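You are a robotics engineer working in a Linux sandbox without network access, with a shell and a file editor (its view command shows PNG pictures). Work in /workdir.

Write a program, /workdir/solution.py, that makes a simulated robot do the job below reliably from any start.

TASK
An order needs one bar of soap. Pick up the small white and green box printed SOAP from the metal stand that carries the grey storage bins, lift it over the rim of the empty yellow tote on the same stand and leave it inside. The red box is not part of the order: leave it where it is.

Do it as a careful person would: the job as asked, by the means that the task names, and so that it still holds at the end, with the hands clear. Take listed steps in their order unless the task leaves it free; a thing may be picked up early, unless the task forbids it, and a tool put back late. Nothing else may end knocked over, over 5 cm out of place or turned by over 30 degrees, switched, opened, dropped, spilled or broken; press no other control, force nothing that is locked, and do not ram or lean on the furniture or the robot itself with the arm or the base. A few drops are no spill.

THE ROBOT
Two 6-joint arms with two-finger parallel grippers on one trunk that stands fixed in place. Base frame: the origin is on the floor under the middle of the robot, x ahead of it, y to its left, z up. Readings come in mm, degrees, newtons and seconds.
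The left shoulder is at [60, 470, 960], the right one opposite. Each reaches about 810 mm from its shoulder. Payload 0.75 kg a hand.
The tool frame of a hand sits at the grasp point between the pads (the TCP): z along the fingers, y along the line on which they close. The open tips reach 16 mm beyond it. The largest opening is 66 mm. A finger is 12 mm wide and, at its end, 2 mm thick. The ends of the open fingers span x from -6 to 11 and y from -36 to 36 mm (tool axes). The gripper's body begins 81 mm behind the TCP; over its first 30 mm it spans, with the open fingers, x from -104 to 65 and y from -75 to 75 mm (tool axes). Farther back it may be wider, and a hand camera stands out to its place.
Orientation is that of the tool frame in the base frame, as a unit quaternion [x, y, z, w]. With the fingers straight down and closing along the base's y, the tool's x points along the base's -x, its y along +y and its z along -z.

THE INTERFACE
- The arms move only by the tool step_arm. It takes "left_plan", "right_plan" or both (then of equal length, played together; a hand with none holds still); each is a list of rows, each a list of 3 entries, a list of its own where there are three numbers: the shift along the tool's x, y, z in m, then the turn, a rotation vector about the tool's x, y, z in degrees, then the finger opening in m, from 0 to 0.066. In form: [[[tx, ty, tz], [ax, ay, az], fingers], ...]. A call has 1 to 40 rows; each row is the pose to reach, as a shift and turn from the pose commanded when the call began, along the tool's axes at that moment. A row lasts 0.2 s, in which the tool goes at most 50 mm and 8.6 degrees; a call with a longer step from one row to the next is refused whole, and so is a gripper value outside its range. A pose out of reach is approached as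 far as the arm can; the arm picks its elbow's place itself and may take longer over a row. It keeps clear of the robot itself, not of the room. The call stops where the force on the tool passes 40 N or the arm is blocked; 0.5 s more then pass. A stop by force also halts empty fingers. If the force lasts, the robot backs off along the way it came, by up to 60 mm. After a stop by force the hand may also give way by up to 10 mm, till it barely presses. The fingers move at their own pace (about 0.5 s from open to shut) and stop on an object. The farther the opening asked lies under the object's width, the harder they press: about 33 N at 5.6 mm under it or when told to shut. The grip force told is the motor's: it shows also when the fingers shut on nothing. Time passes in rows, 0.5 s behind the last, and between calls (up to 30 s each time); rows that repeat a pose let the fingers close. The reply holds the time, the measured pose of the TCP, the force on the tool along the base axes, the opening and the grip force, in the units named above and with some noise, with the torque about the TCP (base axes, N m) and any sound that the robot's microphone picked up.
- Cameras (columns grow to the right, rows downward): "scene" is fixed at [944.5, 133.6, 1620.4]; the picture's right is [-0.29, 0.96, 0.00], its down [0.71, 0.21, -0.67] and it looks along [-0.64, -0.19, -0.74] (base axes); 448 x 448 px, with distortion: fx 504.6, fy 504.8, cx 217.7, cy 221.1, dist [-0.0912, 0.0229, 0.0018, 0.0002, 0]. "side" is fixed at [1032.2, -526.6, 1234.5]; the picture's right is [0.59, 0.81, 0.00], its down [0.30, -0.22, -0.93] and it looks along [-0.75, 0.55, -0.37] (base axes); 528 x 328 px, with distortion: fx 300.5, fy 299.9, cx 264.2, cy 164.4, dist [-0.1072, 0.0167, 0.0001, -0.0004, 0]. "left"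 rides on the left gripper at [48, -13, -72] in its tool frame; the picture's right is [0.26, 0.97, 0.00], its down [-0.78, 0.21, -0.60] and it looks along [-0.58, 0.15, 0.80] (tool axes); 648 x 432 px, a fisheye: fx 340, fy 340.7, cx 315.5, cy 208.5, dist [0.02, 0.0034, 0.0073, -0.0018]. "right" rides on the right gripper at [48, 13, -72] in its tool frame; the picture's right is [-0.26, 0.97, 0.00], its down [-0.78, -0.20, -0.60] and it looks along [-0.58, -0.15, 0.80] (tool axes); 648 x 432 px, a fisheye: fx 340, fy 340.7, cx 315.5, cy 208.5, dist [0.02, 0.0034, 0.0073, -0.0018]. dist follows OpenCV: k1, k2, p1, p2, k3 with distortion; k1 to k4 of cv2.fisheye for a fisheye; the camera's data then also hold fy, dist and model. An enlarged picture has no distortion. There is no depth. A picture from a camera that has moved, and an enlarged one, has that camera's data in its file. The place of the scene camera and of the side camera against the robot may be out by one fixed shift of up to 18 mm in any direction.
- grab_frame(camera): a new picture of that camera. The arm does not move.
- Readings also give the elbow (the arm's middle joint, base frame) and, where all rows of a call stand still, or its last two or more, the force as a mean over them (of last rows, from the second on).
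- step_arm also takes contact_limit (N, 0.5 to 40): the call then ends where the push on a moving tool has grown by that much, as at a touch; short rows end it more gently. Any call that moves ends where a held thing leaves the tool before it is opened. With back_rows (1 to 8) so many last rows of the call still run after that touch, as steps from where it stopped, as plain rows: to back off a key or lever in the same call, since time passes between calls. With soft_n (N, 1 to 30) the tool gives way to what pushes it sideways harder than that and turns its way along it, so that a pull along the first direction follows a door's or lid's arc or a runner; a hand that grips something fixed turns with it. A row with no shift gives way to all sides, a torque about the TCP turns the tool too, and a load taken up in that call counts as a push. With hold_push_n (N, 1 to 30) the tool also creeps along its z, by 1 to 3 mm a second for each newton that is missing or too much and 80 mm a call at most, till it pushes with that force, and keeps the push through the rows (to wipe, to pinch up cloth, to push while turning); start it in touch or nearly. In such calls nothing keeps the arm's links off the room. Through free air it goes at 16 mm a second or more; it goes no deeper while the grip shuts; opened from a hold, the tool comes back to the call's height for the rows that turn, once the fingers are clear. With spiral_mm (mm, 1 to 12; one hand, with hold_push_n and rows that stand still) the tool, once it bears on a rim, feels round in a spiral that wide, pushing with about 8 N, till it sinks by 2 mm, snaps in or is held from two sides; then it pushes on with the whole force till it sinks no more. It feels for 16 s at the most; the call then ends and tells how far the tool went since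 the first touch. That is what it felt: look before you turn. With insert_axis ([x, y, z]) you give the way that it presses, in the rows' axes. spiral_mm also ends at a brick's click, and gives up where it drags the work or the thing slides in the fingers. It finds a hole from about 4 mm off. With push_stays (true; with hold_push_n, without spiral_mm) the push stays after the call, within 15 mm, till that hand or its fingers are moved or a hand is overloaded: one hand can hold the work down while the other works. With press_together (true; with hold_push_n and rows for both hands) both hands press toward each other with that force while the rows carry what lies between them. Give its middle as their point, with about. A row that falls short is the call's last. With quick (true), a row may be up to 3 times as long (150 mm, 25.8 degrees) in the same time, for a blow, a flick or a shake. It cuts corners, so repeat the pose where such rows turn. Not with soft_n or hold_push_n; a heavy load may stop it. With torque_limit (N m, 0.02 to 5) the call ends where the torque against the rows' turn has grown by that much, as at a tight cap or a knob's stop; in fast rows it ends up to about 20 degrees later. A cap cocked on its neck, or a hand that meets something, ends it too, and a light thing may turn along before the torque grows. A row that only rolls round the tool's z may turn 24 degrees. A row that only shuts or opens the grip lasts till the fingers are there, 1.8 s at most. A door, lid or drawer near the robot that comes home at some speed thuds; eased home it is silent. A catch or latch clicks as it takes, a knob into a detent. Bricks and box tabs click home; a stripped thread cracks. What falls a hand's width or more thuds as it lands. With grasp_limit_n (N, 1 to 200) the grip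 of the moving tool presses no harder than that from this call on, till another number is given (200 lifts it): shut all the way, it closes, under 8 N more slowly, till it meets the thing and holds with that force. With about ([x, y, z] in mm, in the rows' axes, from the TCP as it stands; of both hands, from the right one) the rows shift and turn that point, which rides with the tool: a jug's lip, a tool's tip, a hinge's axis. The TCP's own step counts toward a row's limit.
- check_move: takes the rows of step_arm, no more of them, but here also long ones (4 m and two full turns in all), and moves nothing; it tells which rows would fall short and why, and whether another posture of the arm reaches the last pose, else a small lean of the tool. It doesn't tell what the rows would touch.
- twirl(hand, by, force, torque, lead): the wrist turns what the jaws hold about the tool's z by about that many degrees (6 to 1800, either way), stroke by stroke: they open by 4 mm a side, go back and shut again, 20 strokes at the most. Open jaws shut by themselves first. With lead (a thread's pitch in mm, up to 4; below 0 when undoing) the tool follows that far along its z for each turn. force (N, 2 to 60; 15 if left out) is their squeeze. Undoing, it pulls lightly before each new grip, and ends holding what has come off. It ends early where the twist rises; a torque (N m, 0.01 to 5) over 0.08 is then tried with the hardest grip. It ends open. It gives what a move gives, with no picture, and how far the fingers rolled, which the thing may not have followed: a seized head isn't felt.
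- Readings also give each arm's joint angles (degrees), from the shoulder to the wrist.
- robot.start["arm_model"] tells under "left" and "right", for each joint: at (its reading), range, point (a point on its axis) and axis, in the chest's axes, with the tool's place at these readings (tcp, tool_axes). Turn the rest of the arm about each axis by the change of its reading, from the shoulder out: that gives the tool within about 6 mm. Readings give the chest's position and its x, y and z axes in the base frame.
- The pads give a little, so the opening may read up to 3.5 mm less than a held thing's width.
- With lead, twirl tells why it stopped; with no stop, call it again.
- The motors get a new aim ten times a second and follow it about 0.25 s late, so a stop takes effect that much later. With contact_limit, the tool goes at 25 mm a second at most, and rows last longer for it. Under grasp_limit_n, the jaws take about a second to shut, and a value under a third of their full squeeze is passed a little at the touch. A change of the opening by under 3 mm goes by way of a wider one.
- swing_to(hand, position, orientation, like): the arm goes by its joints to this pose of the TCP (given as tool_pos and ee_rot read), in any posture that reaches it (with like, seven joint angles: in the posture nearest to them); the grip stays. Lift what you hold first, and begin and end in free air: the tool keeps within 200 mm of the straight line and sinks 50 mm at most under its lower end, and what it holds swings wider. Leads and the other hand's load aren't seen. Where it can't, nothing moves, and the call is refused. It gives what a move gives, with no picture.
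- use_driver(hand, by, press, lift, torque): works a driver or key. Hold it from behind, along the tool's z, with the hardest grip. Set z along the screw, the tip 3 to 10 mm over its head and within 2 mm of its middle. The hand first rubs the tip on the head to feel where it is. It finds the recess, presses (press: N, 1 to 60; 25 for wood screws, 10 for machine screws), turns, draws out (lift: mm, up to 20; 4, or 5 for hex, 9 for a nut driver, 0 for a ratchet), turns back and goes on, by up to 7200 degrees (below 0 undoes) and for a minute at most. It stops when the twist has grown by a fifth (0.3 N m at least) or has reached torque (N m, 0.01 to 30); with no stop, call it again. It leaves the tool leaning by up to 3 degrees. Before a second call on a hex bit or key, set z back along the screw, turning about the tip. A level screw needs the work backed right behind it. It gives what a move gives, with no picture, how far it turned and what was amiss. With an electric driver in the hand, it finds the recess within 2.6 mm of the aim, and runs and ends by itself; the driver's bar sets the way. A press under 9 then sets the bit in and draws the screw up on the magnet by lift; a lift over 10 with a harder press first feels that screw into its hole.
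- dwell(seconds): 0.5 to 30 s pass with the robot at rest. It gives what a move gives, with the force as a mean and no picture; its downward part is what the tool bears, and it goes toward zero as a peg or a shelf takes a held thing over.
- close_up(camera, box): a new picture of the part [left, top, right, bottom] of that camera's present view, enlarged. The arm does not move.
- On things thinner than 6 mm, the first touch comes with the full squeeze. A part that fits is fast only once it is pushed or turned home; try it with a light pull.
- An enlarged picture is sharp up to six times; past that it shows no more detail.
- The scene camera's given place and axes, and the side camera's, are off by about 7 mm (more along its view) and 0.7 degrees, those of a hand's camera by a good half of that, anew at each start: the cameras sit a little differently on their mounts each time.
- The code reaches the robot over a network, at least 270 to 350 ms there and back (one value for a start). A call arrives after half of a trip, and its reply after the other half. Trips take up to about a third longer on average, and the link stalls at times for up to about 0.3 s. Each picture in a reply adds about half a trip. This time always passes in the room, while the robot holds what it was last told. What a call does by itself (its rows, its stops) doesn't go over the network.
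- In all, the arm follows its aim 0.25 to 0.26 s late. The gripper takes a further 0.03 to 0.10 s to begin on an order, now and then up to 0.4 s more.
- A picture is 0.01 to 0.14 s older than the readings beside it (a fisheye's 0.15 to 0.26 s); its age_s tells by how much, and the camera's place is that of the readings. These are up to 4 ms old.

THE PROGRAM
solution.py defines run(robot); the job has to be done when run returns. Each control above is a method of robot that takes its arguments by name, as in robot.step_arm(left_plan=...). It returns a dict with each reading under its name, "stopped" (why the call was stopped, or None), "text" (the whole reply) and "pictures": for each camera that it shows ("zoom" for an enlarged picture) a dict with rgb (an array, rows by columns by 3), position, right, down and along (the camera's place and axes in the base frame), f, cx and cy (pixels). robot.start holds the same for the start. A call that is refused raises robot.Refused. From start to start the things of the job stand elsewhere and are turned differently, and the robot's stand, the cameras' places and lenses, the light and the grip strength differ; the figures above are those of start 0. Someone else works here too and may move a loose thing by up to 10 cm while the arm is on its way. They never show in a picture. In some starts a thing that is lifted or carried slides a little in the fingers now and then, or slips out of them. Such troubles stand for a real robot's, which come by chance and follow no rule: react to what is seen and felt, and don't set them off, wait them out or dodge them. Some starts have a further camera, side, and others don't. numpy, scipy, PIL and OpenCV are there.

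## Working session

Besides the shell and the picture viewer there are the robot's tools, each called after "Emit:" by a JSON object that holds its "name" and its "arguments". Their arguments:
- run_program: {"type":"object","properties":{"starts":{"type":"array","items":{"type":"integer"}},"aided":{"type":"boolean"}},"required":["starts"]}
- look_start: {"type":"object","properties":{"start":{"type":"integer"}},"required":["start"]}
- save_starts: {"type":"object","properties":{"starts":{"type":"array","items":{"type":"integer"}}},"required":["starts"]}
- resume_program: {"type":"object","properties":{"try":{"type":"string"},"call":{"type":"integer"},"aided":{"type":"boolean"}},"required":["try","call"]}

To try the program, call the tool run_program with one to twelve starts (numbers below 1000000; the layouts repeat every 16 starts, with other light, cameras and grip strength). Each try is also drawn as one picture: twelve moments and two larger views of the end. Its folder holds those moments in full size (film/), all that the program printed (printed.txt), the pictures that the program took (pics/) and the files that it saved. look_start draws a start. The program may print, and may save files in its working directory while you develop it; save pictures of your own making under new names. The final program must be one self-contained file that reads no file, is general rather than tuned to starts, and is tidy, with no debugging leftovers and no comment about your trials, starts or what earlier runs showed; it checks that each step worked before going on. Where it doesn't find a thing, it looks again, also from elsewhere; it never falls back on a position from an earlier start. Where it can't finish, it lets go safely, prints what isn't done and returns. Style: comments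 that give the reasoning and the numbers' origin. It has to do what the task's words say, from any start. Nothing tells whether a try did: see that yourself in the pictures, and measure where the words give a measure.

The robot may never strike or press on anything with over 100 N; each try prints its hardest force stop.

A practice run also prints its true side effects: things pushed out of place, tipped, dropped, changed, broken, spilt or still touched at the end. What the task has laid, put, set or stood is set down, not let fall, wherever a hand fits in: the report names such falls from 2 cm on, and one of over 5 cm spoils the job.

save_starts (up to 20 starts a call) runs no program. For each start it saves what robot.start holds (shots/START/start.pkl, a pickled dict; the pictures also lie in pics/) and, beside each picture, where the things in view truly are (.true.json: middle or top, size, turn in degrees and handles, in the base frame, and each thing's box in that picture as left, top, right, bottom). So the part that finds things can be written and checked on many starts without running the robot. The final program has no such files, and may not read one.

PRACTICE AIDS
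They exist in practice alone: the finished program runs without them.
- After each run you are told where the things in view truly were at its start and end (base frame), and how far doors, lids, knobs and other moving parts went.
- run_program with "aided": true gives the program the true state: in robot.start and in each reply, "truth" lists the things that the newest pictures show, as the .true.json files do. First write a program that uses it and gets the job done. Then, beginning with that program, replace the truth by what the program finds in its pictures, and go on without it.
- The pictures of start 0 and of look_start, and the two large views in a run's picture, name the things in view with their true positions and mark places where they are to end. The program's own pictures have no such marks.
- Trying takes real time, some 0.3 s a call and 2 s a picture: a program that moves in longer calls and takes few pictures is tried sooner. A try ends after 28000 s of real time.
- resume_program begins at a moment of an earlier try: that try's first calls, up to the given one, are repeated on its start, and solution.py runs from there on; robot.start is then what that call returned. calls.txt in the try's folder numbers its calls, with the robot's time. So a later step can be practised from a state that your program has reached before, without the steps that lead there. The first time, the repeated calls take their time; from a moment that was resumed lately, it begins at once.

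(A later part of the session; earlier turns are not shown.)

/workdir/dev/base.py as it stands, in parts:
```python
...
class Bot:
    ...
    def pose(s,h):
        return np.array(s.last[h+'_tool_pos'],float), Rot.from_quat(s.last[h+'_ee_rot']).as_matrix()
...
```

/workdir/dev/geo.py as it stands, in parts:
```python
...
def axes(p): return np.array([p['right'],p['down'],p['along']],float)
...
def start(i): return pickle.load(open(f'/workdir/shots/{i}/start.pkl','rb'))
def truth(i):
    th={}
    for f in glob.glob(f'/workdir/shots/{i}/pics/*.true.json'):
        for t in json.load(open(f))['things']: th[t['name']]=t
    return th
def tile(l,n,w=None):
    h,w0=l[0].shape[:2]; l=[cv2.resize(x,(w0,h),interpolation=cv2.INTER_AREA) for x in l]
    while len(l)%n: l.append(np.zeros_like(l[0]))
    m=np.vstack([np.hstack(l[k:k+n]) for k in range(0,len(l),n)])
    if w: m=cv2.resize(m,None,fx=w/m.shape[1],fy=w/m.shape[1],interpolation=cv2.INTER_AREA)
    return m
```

Emit:
{"name": "save_starts", "arguments": {"starts": [20,21,22,23,24,25,26,27,28,29,30,31,32,33,34,35,36,37,38,39]}}

```text
shots/20: start.pkl, pics/000_scene.true.json, pics/000_right.true.json, pics/000_left.true.json, pics/000_side.true.json
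shots/21: start.pkl, pics/000_scene.true.json, pics/000_right.true.json, pics/000_left.true.json, pics/000_side.true.json
shots/22: start.pkl, pics/000_scene.true.json, pics/000_right.true.json, pics/000_left.true.json, pics/000_side.true.json
shots/23: start.pkl, pics/000_scene.true.json, pics/000_right.true.json, pics/000_left.true.json, pics/000_side.true.json
shots/24: start.pkl, pics/000_scene.true.json, pics/000_right.true.json, pics/000_left.true.json, pics/000_side.true.json
shots/25: start.pkl, pics/000_scene.true.json, pics/000_right.true.json, pics/000_left.true.json, pics/000_side.true.json
shots/26: start.pkl, pics/000_scene.true.json, pics/000_right.true.json, pics/000_left.true.json, pics/000_side.true.json
shots/27: start.pkl, pics/000_scene.true.json, pics/000_right.true.json, pics/000_left.true.json, pics/000_side.true.json
shots/28: start.pkl, pics/000_scene.true.json, pics/000_right.true.json, pics/000_left.true.json, pics/000_side.true.json
shots/29: start.pkl, pics/000_scene.true.json, pics/000_right.true.json, pics/000_left.true.json, pics/000_side.true.json
shots/30: start.pkl, pics/000_scene.true.json, pics/000_right.true.json, pics/000_left.true.json, pics/000_side.true.json
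shots/31: start.pkl, pics/000_scene.true.json, pics/000_right.true.json, pics/000_left.true.json, pics/000_side.true.json
shots/32: start.pkl, pics/000_scene.true.json, pics/000_right.true.json, pics/000_left.true.json, pics/000_side.true.json
shots/33: start.pkl, pics/000_scene.true.json, pics/000_right.true.json, pics/000_left.true.json, pics/000_side.true.json
shots/34: start.pkl, pics/000_scene.true.json, pics/000_right.true.json, pics/000_left.true.json, pics/000_side.true.json
shots/35: start.pkl, pics/000_scene.true.json, pics/000_right.true.json, pics/000_left.true.json, pics/000_side.true.json
shots/36: start.pkl, pics/000_scene.true.json, pics/000_right.true.json, pics/000_left.true.json, pics/000_side.true.json
shots/37: start.pkl, pics/000_scene.true.json, pics/000_right.true.json, pics/000_left.true.json, pics/000_side.true.json
shots/38: start.pkl, pics/000_scene.true.json, pics/000_right.true.json, pics/000_left.true.json, pics/000_side.true.json
shots/39: start.pkl, pics/000_scene.true.json, pics/000_right.true.json, pics/000_left.true.json, pics/000_side.true.json
```

```bash
cd /workdir/dev; cat > tote0.py <<'E'
from geo import *
from scipy.optimize import least_squares
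from scipy.sparse import lil_matrix
def rays(p,uv):
    K=np.array([[p['f'],0,p['cx']],[0,p.get('fy',p['f']),p['cy']],[0,0,1]]); uv=np.asarray(uv,float).reshape(-1,1,2)
    if p.get('model')=='fisheye': n=cv2.fisheye.undistortPoints(uv,K,np.array(p['dist'],float))
    else: n=cv2.undistortPoints(uv,K,np.array(p['dist'],float))
    return np.c_[n[:,0],np.ones(len(n))]@axes(p)
def yellow(p):
    f=np.log(cv2.GaussianBlur(p['rgb'].astype(np.float32),(0,0),1)+12)
    return np.minimum(f[...,0],f[...,1])-f[...,2], f
data=[];l=[]
for i in range(40):
    s=start(i); T=truth(i)
    for cam in ('scene','side'):
        if cam not in s['pictures']: print('no',cam,i); continue
        p=s['pictures'][cam]; y,f=yellow(p); y=y-np.median(y)
        m=((y>.3)&(f[...,0]-f[...,1]<.3)).astype(np.uint8)
        cs,_=cv2.findContours(m,cv2.RETR_EXTERNAL,cv2.CHAIN_APPROX_NONE); c=max(cs,key=cv2.contourArea)[:,0]
        c=c[np.linspace(0,len(c)-1,100).astype(int)]
        data.append(dict(p=p,r=rays(p,c),c=np.array(T['open tub']['centre']),uv=c))
        if i<12: l.append(cv2.resize(cv2.applyColorMap(np.clip(y*255,0,255).astype(np.uint8),cv2.COLORMAP_VIRIDIS),(224,224)))
cv2.imwrite('v.png',tile(l,8))
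def sdf(d,q,x):
    r=d['r']@Rot.from_rotvec(x[3:],degrees=True).as_matrix().T; o=d['p']['position']+x[:3]-d['c']*[1,1,0]
    h=np.r_[np.linspace(0,1,12)*208,210,218]; t=(702+h-o[2])/r[:,2:]
    P=o[:2]+t[...,None]*r[:,None,:2]
    half=np.array([q[0],q[1]])+(np.array([115-q[3],200-q[3]])-[q[0],q[1]])*(h[:,None]/208); half[-2:]=[115,200]
    a=np.abs(P)-half+q[2]
    return (np.linalg.norm(np.maximum(a,0),axis=-1)+np.minimum(a.max(-1),0)-q[2]).min(1)
def res(z): return np.concatenate([np.r_[sdf(d,z[:4],z[4+6*j:10+6*j]),z[4+6*j:7+6*j]/12*2,z[7+6*j:10+6*j]/.6*2] for j,d in enumerate(data)])
J=lil_matrix((106*len(data),4+6*len(data)),dtype=int); J[:,:4]=1
for j in range(len(data)): J[106*j:106*j+106,4+6*j:10+6*j]=1
r=least_squares(res,np.r_[90,170,30,6,np.zeros(6*len(data))],jac_sparsity=J,loss='soft_l1',f_scale=1.5,max_nfev=60)
print(r.x[:4],np.median(np.abs(r.fun)),r.x[4:].reshape(-1,6).std(0),r.x[4:].reshape(-1,6).mean(0))
E
time python3 tote0.py; python3 - <<'E'
import sys; sys.path.insert(0,'/workdir/dev')
from geo import *
for i in range(16,40):
    T=truth(i); print(i,T['soap box']['centre'],T['soap box']['yaw'],T['open tub']['centre'],T['open tub']['yaw'],list(start(i)['pictures']))
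E
```

```text
[ 93.  175.9  26.3  -4.6] 1.4611633790502765 [15.6 10.5 13.2  0.6  0.7  0.6] [ -0.2  -6.6 -12.1   0.2  -0.    0.1]
16 [550.0, -250.0, 719.0] 0.0 [510.0, 60.0, 811.0] 0.0 ['scene', 'right', 'left', 'side']
17 [600.0, -250.0, 719.0] 0.0 [560.0, 60.0, 811.0] 0.0 ['scene', 'right', 'left', 'side']
18 [600.0, -200.0, 719.0] 0.0 [560.0, 110.0, 811.0] 0.0 ['scene', 'right', 'left', 'side']
19 [600.0, -250.0, 719.0] 0.0 [560.0, 60.0, 811.0] 0.0 ['scene', 'right', 'left', 'side']
20 [550.0, -250.0, 719.0] 0.0 [510.0, 60.0, 811.0] 0.0 ['scene', 'right', 'left', 'side']
21 [600.0, -200.0, 719.0] 0.0 [560.0, 110.0, 811.0] 0.0 ['scene', 'right', 'left', 'side']
22 [500.0, -250.0, 719.0] 0.0 [460.0, 60.0, 811.0] 0.0 ['scene', 'right', 'left', 'side']
23 [450.0, -200.0, 719.0] 0.0 [410.0, 110.0, 811.0] 0.0 ['scene', 'right', 'left', 'side']
24 [600.0, -250.0, 719.0] 0.0 [560.0, 60.0, 811.0] 0.0 ['scene', 'right', 'left', 'side']
25 [500.0, -300.0, 719.0] 0.0 [460.0, 10.0, 811.0] 0.0 ['scene', 'right', 'left', 'side']
26 [550.0, -300.0, 719.0] 0.0 [510.0, 10.0, 811.0] 0.0 ['scene', 'right', 'left', 'side']
27 [600.0, -200.0, 719.0] 0.0 [560.0, 110.0, 811.0] 0.0 ['scene', 'right', 'left', 'side']
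28 [550.0, -250.0, 719.0] 0.0 [510.0, 60.0, 811.0] 0.0 ['scene', 'right', 'left', 'side']
29 [550.0, -300.0, 719.0] 0.0 [510.0, 10.0, 811.0] 0.0 ['scene', 'right', 'left', 'side']
30 [550.0, -250.0, 719.0] 0.0 [510.0, 60.0, 811.0] 0.0 ['scene', 'right', 'left', 'side']
31 [500.0, -300.0, 719.0] 0.0 [460.0, 10.0, 811.0] 0.0 ['scene', 'right', 'left', 'side']
32 [550.0, -250.0, 719.0] 0.0 [510.0, 60.0, 811.0] 0.0 ['scene', 'right', 'left', 'side']
33 [600.0, -250.0, 719.0] 0.0 [560.0, 60.0, 811.0] 0.0 ['scene', 'right', 'left', 'side']
34 [600.0, -200.0, 719.0] 0.0 [560.0, 110.0, 811.0] 0.0 ['scene', 'right', 'left', 'side']
35 [600.0, -250.0, 719.0] 0.0 [560.0, 60.0, 811.0] 0.0 ['scene', 'right', 'left', 'side']
36 [550.0, -250.0, 719.0] 0.0 [510.0, 60.0, 811.0] 0.0 ['scene', 'right', 'left', 'side']
37 [600.0, -200.0, 719.0] 0.0 [560.0, 110.0, 811.0] 0.0 ['scene', 'right', 'left', 'side']
38 [500.0, -250.0, 719.0] 0.0 [460.0, 60.0, 811.0] 0.0 ['scene', 'right', 'left', 'side']
39 [450.0, -200.0, 719.0] 0.0 [410.0, 110.0, 811.0] 0.0 ['scene', 'right', 'left', 'side']
real	0m8.581s
user	0m8.406s
sys	0m0.247s
```

View /workdir/dev/v.png

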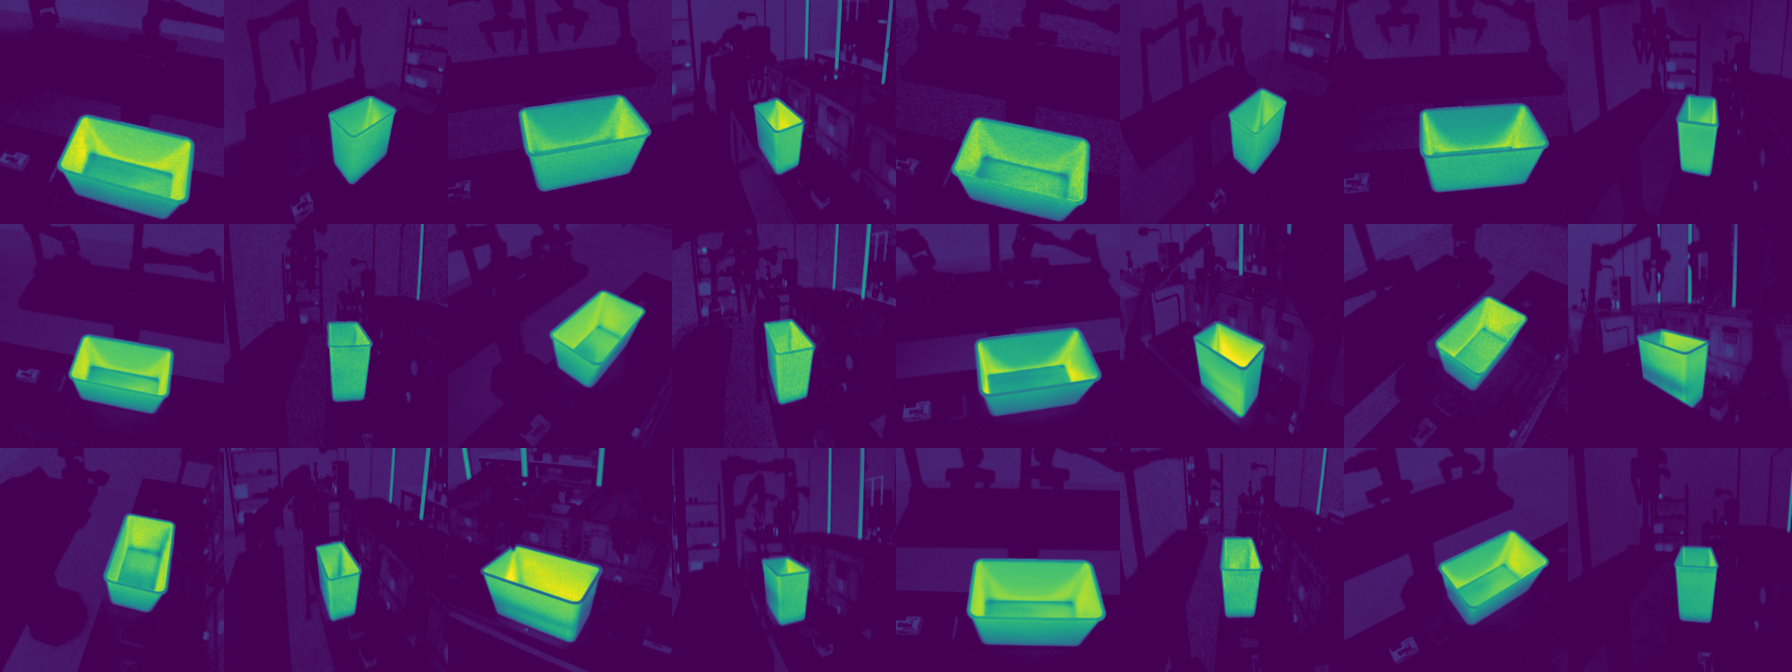

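```bash
cd /workdir/dev; python3 - <<'E'
src=open('tote0.py').read()
src=src[:src.index("def sdf")]
src=src.replace("cs,_=cv2.findContours(m,","m=cv2.morphologyEx(m,cv2.MORPH_OPEN,np.ones((7,7))); cs,_=cv2.findContours(m,").replace("(y>.3)","(y>.33)")
exec(src)
def sdf(d,q,x):
    r=d['r']@Rot.from_rotvec(x[3:],degrees=True).as_matrix().T; o=d['p']['position']+x[:3]-d['c']*[1,1,0]
    h=np.r_[np.linspace(0,1,12)*208,210,218]; t=(702+h-o[2])/r[:,2:]
    P=o[:2]+t[...,None]*r[:,None,:2]
    half=np.array([q[0],q[1]])+(np.array([q[4]-q[3],q[5]-q[3]])-[q[0],q[1]])*(h[:,None]/208); half[-2:]=q[4:6]
    a=np.abs(P)-half+q[2]
    return (np.linalg.norm(np.maximum(a,0),axis=-1)+np.minimum(a.max(-1),0)-q[2]).min(1)
def res(z): return np.concatenate([np.r_[sdf(d,z[:6],z[6+6*j:12+6*j]),z[6+6*j:9+6*j]/12*2,z[9+6*j:12+6*j]/.6*2] for j,d in enumerate(data)])
J=lil_matrix((106*len(data),6+6*len(data)),dtype=int); J[:,:6]=1
for j in range(len(data)): J[106*j:106*j+106,6+6*j:12+6*j]=1
r=least_squares(res,np.r_[90,170,30,6,120,205,np.zeros(6*len(data))],jac_sparsity=J,loss='soft_l1',f_scale=1.5,max_nfev=150)
print(r.x[:6],np.median(np.abs(r.fun)),r.x[6:].reshape(-1,6).std(0),r.x[6:].reshape(-1,6).mean(0))
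E
```

```text
[ 91.8 173.6  21.8   1.1 117.9 204.4] 1.517577329016941 [12.  11.1 11.3  0.5  0.7  0.5] [-1.5 -8.7 -2.9  0.1 -0.2  0.1]
```

```bash
cd /workdir/dev; cat > p1_vision.py <<'E'
import itertools

import cv2
import numpy as np
from scipy.ndimage import gaussian_filter1d, map_coordinates
from scipy.optimize import least_squares
from scipy.spatial.transform import Rotation

# Lengths are in mm, angles in degrees, places in the base frame unless said otherwise.

# The things, by their measured sizes.
SOAP = np.array([95.0, 60.0, 35.0])      # length, width, thickness: the box's own x, y, z
TOTE_HEIGHT = 218.0
TOTE_RIM = np.array([115.0, 200.0])      # half sizes, outside, at the rim ...
TOTE_FOOT = np.array([90.0, 172.0])      # ... and at the foot
TOTE_CORNER = 22.0                       # radius of its corners
TOTE_WALL = 10.0                         # the rim is this wide
TOTE_FLOOR = 7.0                         # the floor is this thick

# The hands.
OPEN = 66.0
TIP = 16.0                               # the fingertips reach this far beyond the TCP
# A finger's outline as its hand's camera sees it (tool axes, y counted outward from the
# pad): down the flank next to the camera, along the tip, up the far flank.
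FINGER = np.array([[[14.7, 14.6, -14.0], [8.6, 2.0, TIP]],
                   [[8.6, 0.0, TIP], [-1.2, 0.0, TIP]],
                   [[-1.2, 0.0, TIP], [-11.5, 2.6, -14.0]]])

UP = np.array([0.0, 0.0, 1.0])


class Trouble(Exception):
    """A step did not work; the message says which."""


# ---------------------------------------------------------------------------- geometry

def turn(vector):
    """The rotation matrix of a rotation vector."""
    return Rotation.from_rotvec(vector, degrees=True).as_matrix()


def turn_of(matrix):
    """The rotation vector of a rotation matrix."""
    return Rotation.from_matrix(matrix).as_rotvec(degrees=True)


def unit(vector):
    return vector / np.linalg.norm(vector, axis=-1, keepdims=True)


class Pose:
    """A place p and axes R (as columns). pose @ points and pose @ pose carry them out of it."""

    def __init__(self, p, R):
        self.p, self.R = np.array(p, float), np.array(R, float)

    def __matmul__(self, other):
        if isinstance(other, Pose):
            return Pose(self @ other.p, self.R @ other.R)
        return np.asarray(other, float) @ self.R.T + self.p

    def inverse(self):
        return Pose(-self.p @ self.R, self.R.T)

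    def shifted(self, shift):
        return Pose(self.p + shift, self.R)

    def turned(self, vector):
        return Pose(self.p, turn(vector) @ self.R)

    def toward(self, other, share):
        return self.shifted(share * (other.p - self.p)).turned(share * turn_of(other.R @ self.R.T))

    def apart(self, other):
        """Distance and angle to another pose."""
        return np.linalg.norm(other.p - self.p), np.linalg.norm(turn_of(other.R @ self.R.T))


def tote_wall_distance(points):
    """Level distance of points (tote's frame, origin under its middle) from the outer face
    of the sloping wall; negative inside."""
    share = np.clip(points[..., 2:] / TOTE_HEIGHT, 0, 1)
    beyond = np.abs(points[..., :2]) - (TOTE_FOOT + share * (TOTE_RIM - TOTE_FOOT)) + TOTE_CORNER
    return (np.linalg.norm(np.maximum(beyond, 0), axis=-1)
            + np.minimum(beyond.max(-1), 0) - TOTE_CORNER)


def finger_outline(opening):
    """The edges of both fingers (tool axes), each run with the finger on the same side."""
    one = FINGER + [0, opening / 2, 0]
    return np.concatenate([one, one[:, ::-1] * [1, -1, 1]])


# ---------------------------------------------------------------------------- pictures

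class View:
    """A picture with its camera. Colours are kept as logarithms of ratios, so that
    neither brightness nor a colour cast changes the step across an edge."""

    def __init__(self, picture):
        axes = np.array([picture["right"], picture["down"], picture["along"]]).T
        self.camera = Pose(picture["position"], Rotation.from_matrix(axes).as_matrix())
        self.focal = np.array([picture["f"], picture.get("fy", picture["f"])])
        self.centre = np.array([picture["cx"], picture["cy"]])
        self.fisheye = picture.get("model") == "fisheye"
        self.dist = np.array(picture.get("dist", np.zeros(5)), float)
        self.rgb = np.asarray(picture["rgb"])
        logs = np.log(cv2.GaussianBlur(self.rgb.astype(np.float32), (0, 0), 0.8) + 12)
        red, green, blue = np.moveaxis(logs, 2, 0)
        self.light = logs.mean(2)
        self.green = green - red
        self.yellow = np.minimum(red, green) - blue
        self.free = np.ones(self.light.shape, np.float32)   # 0 where a finger hides the view

    def project(self, points):
        x, y, z = np.moveaxis(self.camera.inverse() @ points, -1, 0)
        if self.fisheye:
            off_axis = np.hypot(x, y) + 1e-9
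            angle = np.minimum(np.arctan2(off_axis, z), 1.5)
            scale = angle * np.polyval([*self.dist[::-1], 1], angle ** 2) / off_axis
            a, b = x * scale, y * scale
        else:
            k1, k2, p1, p2, k3 = self.dist
            a, b = (np.clip(c / np.maximum(z, 1), -1.3, 1.3) for c in (x, y))
            r2 = a * a + b * b
            gain = np.polyval([k3, k2, k1, 1], r2)
            a, b = (a * gain + 2 * p1 * a * b + p2 * (r2 + 2 * a * a),
                    b * gain + 2 * p2 * a * b + p1 * (r2 + 2 * b * b))
        return np.stack([a, b], -1) * self.focal + self.centre

    def rays(self, pixels):
        flat = ((np.asarray(pixels, float) - self.centre) / self.focal).reshape(-1, 1, 2)
        undo = cv2.fisheye.undistortPoints if self.fisheye else cv2.undistortPoints
        flat = undo(flat, np.eye(3), self.dist)[:, 0]
        return unit(np.c_[flat, np.ones(len(flat))]) @ self.camera.R.T

    @staticmethod
    def read(image, pixels):
        """The image's values at these pixels; 0 outside it."""
        return map_coordinates(image, [pixels[..., 1], pixels[..., 0]], order=1)

    def hide_fingers(self, tool, opening):
        """Mark the wedges that the fingers cover, their flanks drawn on to the gripper."""
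        for finger in np.split(finger_outline(opening), 2):
            near, far = sorted(finger[[0, 2]], key=lambda edge: -edge[:, 0].sum())
            flanks = [edge[np.argsort(-edge[:, 2])] for edge in (near, far)]
            near, far = (np.linspace(tip, tip + 2.6 * (root - tip), 8) for tip, root in flanks)
            wedge = np.int32(self.project(tool @ np.concatenate([near[::-1], far])))
            cv2.fillPoly(self.free, [wedge], 0)
            cv2.polylines(self.free, [wedge], True, 0, 9)


def cut_up(edges, length):
    """Cut edges into pieces of about this length, six points on each."""
    pieces = []
    for start, end in edges:
        count = max(1, round(np.linalg.norm(end - start) / length))
        pieces += np.split(np.linspace(start, end, 6 * count + 2)[1:-1], count)
    return np.array(pieces)


def fit_edges(view, outline, spread, strength):
    """Fit a model's edges to a picture.

    outline(x, at) gives the pieces of edge that show at the parameters `at`, placed for the
    parameters x; spread says how far from 0 each parameter is likely to be. Across each piece
    the likely edges are listed by strength(pixels, normals). Many starting guesses then settle
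    on the nearest of them, and the guess that explains most wins, so print and shadows do not
    trap the fit. Returns the parameters and the share of the visible outline that was found.
    """
    random = np.random.default_rng(0)
    spread = np.asarray(spread, float)
    best, share = np.zeros(len(spread)), 0.0
    for width in (1.0, 0.4, 0.1):
        pixels = view.project(outline(best, best))
        along = unit(pixels[:, -1] - pixels[:, 0])
        normals = np.c_[-along[:, 1], along[:, 0]]
        slopes = np.stack([((view.project(outline(best + step, best)) - pixels).mean(1)
                            * normals).sum(1) for step in np.diag(spread) / 100], 1) * 100
        reach = np.clip(2.5 * width * np.linalg.norm(slopes, axis=1).max(), 6, 70)
        offsets = np.arange(-reach, reach, 0.5)
        across = pixels[:, None] + offsets[:, None, None] * normals[:, None, None]
        free = view.read(view.free, across).min(2) > 0.99
        # Leave out what lies within 2.5 px of a finger or of the picture's border.
        free &= np.roll(free, 5, 1) & np.roll(free, -5, 1)
        profile = strength(across)
        peaks = (profile > np.roll(profile, 1, 1)) & (profile >= np.roll(profile, -1, 1)) & free
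        peaks[:, [0, -1]] = False
        strongest = np.argsort(-profile * peaks, 1)[:, :12]
        places = offsets[strongest]
        weights = np.take_along_axis(profile * peaks, strongest, 1).clip(0)
        weights = weights / (weights + 1)

        # Guesses are counted in spreads from `best`; `home` is where the parameters are 0.
        home = -best / spread
        guesses = random.normal(size=(400 if width > 0.2 else 40, len(spread))) * width
        guesses[0] = 0
        for blur in np.geomspace(max(2.0, reach / 8), 1.0, 10):
            miss = places - (guesses @ slopes.T)[..., None]
            pull = weights * np.exp(-0.5 * (miss / blur) ** 2)
            nearest = pull.argmax(2)[..., None]
            miss, pull = (np.take_along_axis(a, nearest, 2)[..., 0] for a in (miss, pull))
            stiffness = np.einsum("gs,si,sj->gij", pull, slopes, slopes) / blur ** 2
            force = (pull * miss) @ slopes / blur ** 2 + (home - guesses)
            guesses += np.linalg.solve(stiffness + np.eye(len(spread)), force[..., None])[..., 0]
        winner = np.argmax(pull.sum(1) - 0.15 * ((guesses - home) ** 2).sum(1))
        best = best + guesses[winner] * spread
        visible = free[:, len(offsets) // 2].sum()
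        share = pull[winner].sum() / max(visible, len(pixels) / 2)
    return best, share


def step_across(view, image, across):
    """How fast an image changes across each piece of edge, per pixel, as a mean along it."""
    return 2 * gaussian_filter1d(view.read(image, across).mean(2), 1.2, axis=1, order=1)


def find_camera_shift(view, tool, opening):
    """Where a hand's camera really sits (tool axes), judged by the fingers that it sees."""
    pieces = cut_up(finger_outline(opening), 6)

    def dark_inside(across):
        return step_across(view, view.light, across) / 0.04

    # The mount is off by about 4 mm; its 0.4 degrees are too little to tell from a shift.
    return fit_edges(view, lambda x, at: tool @ (pieces - x), [4, 4, 5], dark_inside)


def soap_edges(soap, eye):
    """The edges of the faces that turn toward the eye (box's frame)."""
    eye = soap.inverse() @ eye
    edges = {}
    for axis, side in itertools.product(range(3), (-1, 1)):
        middle = np.eye(3)[axis] * side * SOAP / 2
        if unit(eye - middle)[axis] * side > 0.06:     # a face seen edge-on shows no far edge
            a, b = np.delete(np.diag(SOAP / 2), axis, 0)
            for centre, half in ((a, b), (-a, b), (b, a), (-b, a)):
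                edges[tuple(middle + centre)] = (middle + centre - half, middle + centre + half)
    return list(edges.values())


def fit_soap(view, guess, shift, angle):
    """Fit the box near a guess, good to about this shift and these angles (base axes).
    Returns its pose and the share of its outline that was found."""
    def placed(x):
        return guess.shifted(x[:3]).turned(x[3:])

    def outline(x, at):
        return placed(x) @ cut_up(soap_edges(placed(at), view.camera.p), 15)

    def contrast(across):
        # In glare the box is as light as the stand, in shade as grey: either step counts.
        return np.hypot(step_across(view, view.light, across) / 0.02,
                        step_across(view, view.green, across) / 0.006)

    x, share = fit_edges(view, outline, np.r_[np.ones(3) * shift, np.ones(3) * angle], contrast)
    return placed(x), share


def green_spots(view, height):
    """Places at this height that are greener than all round them over about the box's size,
    with their contrast, best first. Nothing else on the stand is green."""
    cell = 5.0
    x, y = np.meshgrid(np.arange(200, 900, cell), np.arange(-900, 900, cell), indexing="ij")
    places = np.stack([x, y, np.full_like(x, height)], -1)
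    pixels = view.project(places)
    free = view.read(view.free, pixels) > 0.99
    green = view.read(view.green, pixels)
    # Red and yellow things would make the grey beside them seem green, so they are left out.
    yellow = view.read(view.yellow, pixels)
    grey = free & (green > np.median(green[free]) - 0.06) & (yellow < np.median(yellow[free]) + 0.2)
    grey = np.float32(grey)

    def mean(size):
        total = cv2.GaussianBlur(grey, (0, 0), size / cell)
        return cv2.GaussianBlur(green * grey, (0, 0), size / cell) / np.maximum(total, 1e-3), total

    (inner, seen), (outer, _) = mean(22), mean(70)
    contrast = (inner - outer) * seen
    peaks = (contrast == cv2.dilate(contrast, np.ones((21, 21)))) & (contrast > 0.006)
    return sorted(zip(places[peaks], contrast[peaks]), key=lambda spot: -spot[1])


def find_resting_soap(view, place, stand):
    """The box near this place on a surface of this height, on whichever face it rests."""
    fits = []
    for upright in (2, 1, 0):
        axes = np.roll(np.eye(3), upright + 1, 1)
        ray = place - view.camera.p
        middle = view.camera.p + ray * (stand + SOAP[upright] / 2 - view.camera.p[2]) / ray[2]
        for yaw in range(0, 180, 20):
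            guess = Pose(middle, turn(yaw * UP) @ axes)
            fits.append(fit_soap(view, guess, 12, [2.5, 2.5, 8]))
    return max(fits, key=lambda fit: fit[1])


def tote_outline(view):
    """Pixels on the border of the largest yellow patch, where nothing hides it."""
    plain = np.percentile(view.yellow, 20)
    patch = np.uint8((view.yellow - plain > 0.36) & (view.green > -0.3))
    patch = cv2.morphologyEx(patch, cv2.MORPH_OPEN, np.ones((7, 7)))   # drops fence posts
    borders, _ = cv2.findContours(patch, cv2.RETR_EXTERNAL, cv2.CHAIN_APPROX_NONE)
    border = max(borders, key=cv2.contourArea, default=None)
    if border is None or cv2.contourArea(border) < 2000:
        return np.zeros((0, 2))
    inner = cv2.erode(view.free, np.ones((7, 7)), borderValue=0)
    border = border[:, 0].astype(float)
    border = border[view.read(inner, border) > 0.99]
    return border[::max(1, len(border) // 120)]


def fit_tote(views, guess, spread):
    """Fit the tote's pose (origin under its middle) to its yellow outline in several views.

    views holds (view, shift, angle): how far each camera may be off. spread is that of the
    guess in x, y, z and yaw. Returns the pose and the share of the outline that it explains.
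    """
    rays = [view.rays(tote_outline(view)) for view, _, _ in views]
    heights = np.linspace(0, TOTE_HEIGHT, 12)
    scale = np.concatenate([spread] + [[shift] * 3 + [angle] * 3 for _, shift, angle in views])

    def placed(x):
        return guess.shifted(x[:3]).turned(x[3] * UP)

    def misses(z):
        # A ray along the outline just grazes the tote: its least distance from the wall is 0.
        x = z * scale
        into, out = placed(x).inverse(), []
        for (view, _, _), ray, error in zip(views, rays, x[4:].reshape(-1, 6)):
            eye, ray = into @ (view.camera.p + error[:3]), ray @ (into.R @ turn(error[3:])).T
            run = (heights - eye[2]) / np.minimum(ray[:, 2:], -0.02)
            out.append(tote_wall_distance(eye + run[..., None] * ray[:, None]).min(1))
        return np.concatenate(out)

    def cost(z, tolerance):
        miss = misses(z) / tolerance
        return np.r_[np.sign(miss) * np.sqrt(np.log1p(miss ** 2)), z]

    z = np.zeros(len(scale))
    for tolerance in (40, 12, 4):
        z = least_squares(cost, z, args=(tolerance,), max_nfev=25).x
    return placed(z * scale), np.mean(np.abs(misses(z)) < 6)


def find_tote(view):
    """The tote in a fixed camera's view, with no guess. Returns its pose and the fit's share."""
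    border = tote_outline(view)
    if len(border) < 30:
        return None, 0.0
    # The patch's angular size gives the distance: the outline lies about 190 mm from the middle.
    rays = view.rays(border)
    middle = unit(rays.mean(0))
    place = view.camera.p + middle * 190 / np.linalg.norm(rays - middle, axis=1).mean()
    guesses = [Pose(place - UP * TOTE_HEIGHT / 2, turn(yaw * UP)) for yaw in (0, 60, 120)]
    return max((fit_tote([(view, 0.1, 0.01)], guess, [200, 200, 200, 60]) for guess in guesses),
               key=lambda fit: fit[1])
E
cat > t1.py <<'E'
import time, sys
from geo import *
from p1_vision import *
FG=pickle.load(open('fing.pkl','rb'))
def tool(s,h): return Pose(s[h+'_tool_pos'],Rot.from_quat(s[h+'_ee_rot']).as_matrix())
def yaw(P): return (np.degrees(np.arctan2(P.R[1,0],P.R[0,0]))+90)%180-90
for i in range(int(sys.argv[1]),int(sys.argv[2])):
    s=start(i); T=truth(i); out=f'{i} '; t0=time.time()
    V={}
    for h in ('right','left'):
        v=View(s['pictures'][h]); x,sh=find_camera_shift(v,tool(s,h),66)
        out+=f"{h[0]} {x-FG[i,h][:3] if i<20 else x} {sh:.2f} "
        v.camera=v.camera.shifted(tool(s,h).R@x); v.hide_fingers(tool(s,h),66); V[h]=v
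    vs=View(s['pictures']['scene']); tote,sh=find_tote(vs); tt=np.array(T['open tub']['centre'])*[1,1,0]+[0,0,702]
    out+=f'| tote {tote.p-tt} {yaw(tote):.0f} {sh:.2f} '
    t2,sh=fit_tote([(vs,12,.7),(V['left'],4,2.5),(V['right'],4,2.5)],tote,[50,50,50,20])
    out+=f'{t2.p-tt} {yaw(t2):.0f} {sh:.2f} '
    c=np.array(T['soap box']['centre'])
    for v in (vs,V['right']):
        sp=green_spots(v,t2.p[2]+25); out+='| '+' '.join(f'{np.linalg.norm((p-c)[:2]):.0f}:{k*1000:.0f}' for p,k in sp[:3])
    print(out,f'{time.time()-t0:.1f}s',flush=True)
E
(python3 t1.py 0 20 > a.txt & python3 t1.py 20 40 > b.txt; wait); cat a.txt b.txt
```

```text
0 r [-0.3  0.3  0.6] 0.81 l [-0.7 -0.3 -0. ] 0.70 | tote [-7.1  4.8 13.5] 0 1.00 [3.6 9.  5.3] 0 0.87 | 25:24| 43:23 498:8 1.5s
1 r [ 2.1 -0.8 -4.5] 0.57 l [-0.2  0.1  0.3] 0.78 | tote [  6.1 -16.4  20.4] 2 1.00 [29.  -7.2 -5.7] -0 0.80 | 35:29 181:6| 36:11 205:7 276:7 3.4s
2 r [-0.4 -0.5  0.3] 0.69 l [-0.   0.2  0.6] 0.73 | tote [ 8.6  0.7 18.1] 0 0.98 [13.5  6.1 -4.4] -0 0.78 | 21:24| 50:18 231:7 269:6 1.0s
3 r [-0.1 -0.1  1.1] 0.76 l [0.2 0.2 0.7] 0.80 | tote [-2.9 -0.9 20.5] -0 1.00 [ 1.3 10.5 -8.9] -1 0.79 | 49:30| 29:15 2.4s
4 r [-0.9 -0.7  3.6] 0.63 l [-0.4  0.4  0.2] 0.78 | tote [ 3.4 -0.5 34.6] 0 1.00 [1.9 2.9 9.3] 0 0.70 | 29:26| 50:15 247:6 3.8s
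5 r [-0.1  0.2  0.6] 0.82 l [ 0.1 -0.4  0.5] 0.81 | tote [-6.9 11.6 25.2] -1 0.83 [-0.6 -1.9  1.2] -1 0.84 | 30:28 314:8| 30:18 1.3s
6 r [-0.1 -0.1  0.4] 0.85 l [-0.  -0.   0.6] 0.76 | tote [ 4.2  3.  16.1] 0 0.97 [ 26.6  13.7 -92.3] -0 0.58 | 72:31| 34:25 363:6 3.0s
7 r [-0.1  0.5  0.8] 0.72 l [-0.   0.1  0.4] 0.81 | tote [-22.7  -1.    1. ] -1 0.99 [ 2.4 -7.7 -7.2] -1 0.82 | 36:29 411:13 477:8| 14:25 452:10 268:8 1.0s
8 r [0.1 0.2 1. ] 0.76 l [-0.4  0.1  0.1] 0.84 | tote [  4.2 -15.4   1.6] -0 1.00 [-16.5 -10.9  12.2] 0 0.75 | 21:29 358:8 795:7| 22:17 484:8 2.0s
9 r [-0.6  0.2  0.5] 0.80 l [-0.1 -0.2  0.4] 0.85 | tote [ 19.5  38.7 -22.2] 1 0.50 [ -50.    37.6 -110.9] 1 0.52 | 85:28| 11:24 414:10 3.4s
10 r [-0.7  0.   0.3] 0.81 l [0.2 0.6 0.7] 0.69 | tote [-4.5 12.6 30.4] 0 1.00 [ 1.7 11.7  3.5] -1 0.83 | 35:32 676:7| 40:14 385:12 294:7 1.1s
11 r [-0.3  0.2  0.6] 0.77 l [-0.   0.1  0.4] 0.80 | tote [-0.3  8.3 16.3] 1 0.80 [-0.4 -6.9 -9.7] -1 0.77 | 16:32 373:10 986:7| 7:20 514:7 255:7 3.2s
12 r [-0.1 -0.4  0.6] 0.78 l [ 0.2 -0.1  0.8] 0.81 | tote [  6.1 -11.2   3.9] -0 1.00 [ 32.5  -9.2 -14.5] -1 0.82 | 36:28 716:8 177:7| 11:11 160:7 620:7 2.0s
13 r [-0.2 -0.1  0.2] 0.81 l [-0.1  0.3  0.3] 0.86 | tote [10.7  7.1 20.2] 1 1.00 [1.  7.5 4.8] 0 0.74 | 16:27 754:22| 72:12 187:8 328:7 2.6s
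14 r [-0.2 -0.1  0.6] 0.78 l [-0.   0.3  0.4] 0.78 | tote [10.3  8.5 24.7] 0 1.00 [-13.2  -6.6  14.3] -0 0.71 | 7:28 448:9| 43:17 305:8 2.8s
15 r [ 0.5 -0.9  0.9] 0.73 l [-0.5  0.4  0.2] 0.85 | tote [ 11.2  10.7 -13. ] 1 0.85 [-50.8  10.    7.8] 2 0.66 | 40:23 224:9 244:8| 46:20 280:7 5.5s
16 r [-0.1 -0.2  0.4] 0.82 l [-0.1 -0.4  0.4] 0.80 | tote [-1.6 -6.  29.8] -0 0.73 [ 2.1 -2.   3.9] 0 0.63 | 653:84 68:27 244:8| 49:14 444:11 277:8 1.4s
17 r [ 0.  -0.3  0.9] 0.81 l [0.1 0.3 0.4] 0.84 | tote [12.4  8.7 25.8] 0 1.00 [ 6.2 -5.8  8.1] 0 0.73 | 22:27| 35:24 1.5s
18 r [ 0.1 -0.1  0.7] 0.82 l [-0.  -0.7  0.9] 0.81 | tote [ 12.1 -13.9  12.6] -0 0.99 [ 13.7 -21.8   1. ] -1 0.77 | 27:28 384:9 177:6| 32:16 351:9 191:8 1.0s
19 r [-0.2  0.2  0.7] 0.74 l [-0.2 -0.7  0.8] 0.80 | tote [21.3 -4.3 36.9] 1 1.00 [ 20.6 -15.   19.2] 1 0.75 | 15:26 480:8| 7:18 419:6 1.0s
20 r [-0.2  1.1  1.6] 0.75 l [ 8.9  1.9 -8. ] 0.80 | tote [ 1.8  5.5 22.7] -0 0.97 [28.7  7.6  7.7] 0 0.85 | 16:25| 35:20 440:8 197:7 2.4s
21 r [ 4.8  6.2 -4.4] 0.82 l [-2.4  5.3  3.5] 0.83 | tote [-7.8 -6.6 22.7] 0 0.99 [18.5 -2.2 10.6] -1 0.82 | 25:31 962:6 307:6| 50:19 222:6 1.1s
22 r [-2.1 -3.3  2.6] 0.59 l [-3.9  3.3  6.9] 0.81 | tote [17.1  5.6 39.2] -1 1.00 [  7.3   0.9 -85.4] 0 0.90 | 121:31 220:10 276:8| 43:16 177:7 2.2s
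23 r [-1.7  1.1 -3.3] 0.78 l [-4.5 -1.5  3.5] 0.70 | tote [-9.5 -2.8 14.7] -2 1.00 [-38.8  -0.5 -51. ] -1 0.78 | 46:30 691:7 299:6| 10:18 348:7 2.7s
24 r [-6.2  1.9  0.8] 0.79 l [4.2 0.8 1.2] 0.83 | tote [ 0.1 14.3 14.8] -1 0.96 [ 9.3 -8.   7.8] 0 0.87 | 16:32| 29:16 2.2s
25 r [ 5.7  1.2 -2.5] 0.75 l [ 3.3  0.4 -3. ] 0.80 | tote [22.4 -8.9 24. ] 0 1.00 [ 22.8   0.5 -42.5] 1 0.79 | 67:25 273:13 245:7| 20:18 332:8 3.0s
26 r [  7.1   3.  -10.4] 0.80 l [ 9.3 -3.3 -3.7] 0.82 | tote [ 1.  -5.3  2.9] -1 1.00 [-28.2 -15.   24.9] 1 0.68 | 10:31 710:20 1014:6| 36:17 382:8 279:8 2.5s
27 r [ 2.5  3.  -1.6] 0.72 l [-4.3  2.1 -9.8] 0.82 | tote [-4.2  0.1 -6.3] 0 1.00 [ 55.8 -30.1  24.2] -0 0.63 | 25:33 400:12 973:8| 20:23 517:8 189:7 2.0s
28 r [2.4 0.6 0.7] 0.82 l [-0.2  0.8  0.4] 0.75 | tote [-9.   4.7 22.7] -0 0.75 [ 22.  -15.7   0.3] -2 0.69 | 27:29 248:10 394:9| 25:22 586:8 391:8 2.2s
29 r [-4.6  1.   3.1] 0.82 l [-1.5 -0.8  0. ] 0.61 | tote [ 4.3 -5.6 12.4] -1 1.00 [12.2  4.1 10.9] -0 0.88 | 28:26| 54:16 1.1s
30 r [0.9 1.9 2. ] 0.84 l [10.5 -4.4 -0.5] 0.70 | tote [-3.1 -6.6 22.5] 0 1.00 [10.4  6.2 14.1] -0 0.69 | 16:20 1155:7 788:6| 47:18 380:8 309:8 1.7s
31 r [ 1.6 -3.9  1.2] 0.62 l [ 2.5 -0.3 -6.4] 0.72 | tote [-10.7 -10.3  19.4] 0 1.00 [  8.3  -1.  -11.1] 0 0.68 | 61:28| 482:14 60:13 286:8 1.4s
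32 r [-6.  -3.3  2.7] 0.69 l [ 6.8  4.  -5. ] 0.82 | tote [-3.4  4.  28.2] 1 1.00 [-0.7 11.6  1.8] 1 0.82 | 43:26 298:13 348:7| 49:18 277:9 1.9s
33 r [ 0.8 -4.3 -4.1] 0.75 l [-0.4  2.  -2.6] 0.82 | tote [ 7.4  0.2 11.5] -1 0.95 [ 13.8 -12.6   1.1] -1 0.74 | 22:28| 55:19 277:7 2.2s
34 r [ 0.3  1.  -0.1] 0.74 l [-3.8 -2.   4.2] 0.79 | tote [ 1.4 -3.4 16.9] 1 1.00 [14.9 -0.5  4.2] 1 0.81 | 21:27 417:8| 66:13 211:7 262:7 2.1s
35 r [-3.9  2.1  2.3] 0.80 l [-3.3  1.8 -2.5] 0.79 | tote [-3.3  4.3 15.4] 0 1.00 [14.4 -0.1 -0.5] 1 0.84 | 32:22| 36:16 1.7s
36 r [-0.9 -1.8 -2.5] 0.78 l [ 0.4 -0.6  2.8] 0.84 | tote [-1.7  7.7  1.1] -0 0.80 [ 24.1  12.3 -21.5] -1 0.68 | 21:30 377:10 316:8| 15:16 218:10 367:9 2.3s
37 r [ 6.5  0.9 -6.1] 0.67 l [-2.7  1.2 -5.6] 0.79 | tote [17.1 -9.8 14.8] -1 1.00 [20.3 -0.8  8.3] -1 0.79 | 34:21 746:13 392:13| 50:17 431:6 4.6s
38 r [ 3.  -1.5 -9. ] 0.79 l [ 4.9  2.5 -4. ] 0.85 | tote [17.3 -7.3 13.3] -0 1.00 [  33.5    4.6 -107.6] -0 0.75 | 46:34 739:9 1152:8| 29:17 1.8s
39 r [ 1.3  2.7 -1.1] 0.78 l [ 8.8 -0.  -5.9] 0.73 | tote [  4.6 -12.9  13.4] -1 1.00 [ 7.6 -3.   4.8] -1 0.83 | 29:34 660:6| 20:16 492:12 228:8 1.5s
```

```bash
cd /workdir/dev; cat > t2.py <<'E'
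from geo import *
from p1_vision import *
def tool(s,h): return Pose(s[h+'_tool_pos'],Rot.from_quat(s[h+'_ee_rot']).as_matrix())
l=[]
for i,h in ((6,'left'),(9,'left'),(9,'scene'),(27,'left'),(1,'right'),(4,'right')):
    s=start(i); v=View(s['pictures'][h]); im=v.rgb[:,:,::-1].copy()
    if h!='scene':
        x,sh=find_camera_shift(v,tool(s,h),66); v.camera=v.camera.shifted(tool(s,h).R@x); v.hide_fingers(tool(s,h),66)
        im[v.free==0,0]+=60
    for u in tote_outline(v): cv2.circle(im,(int(u[0]),int(u[1])),2,(0,0,255),-1)
    l.append(im)
cv2.imwrite('v.png',tile(l,3,1700))
E
python3 t2.py
```

```text
(no output)
```

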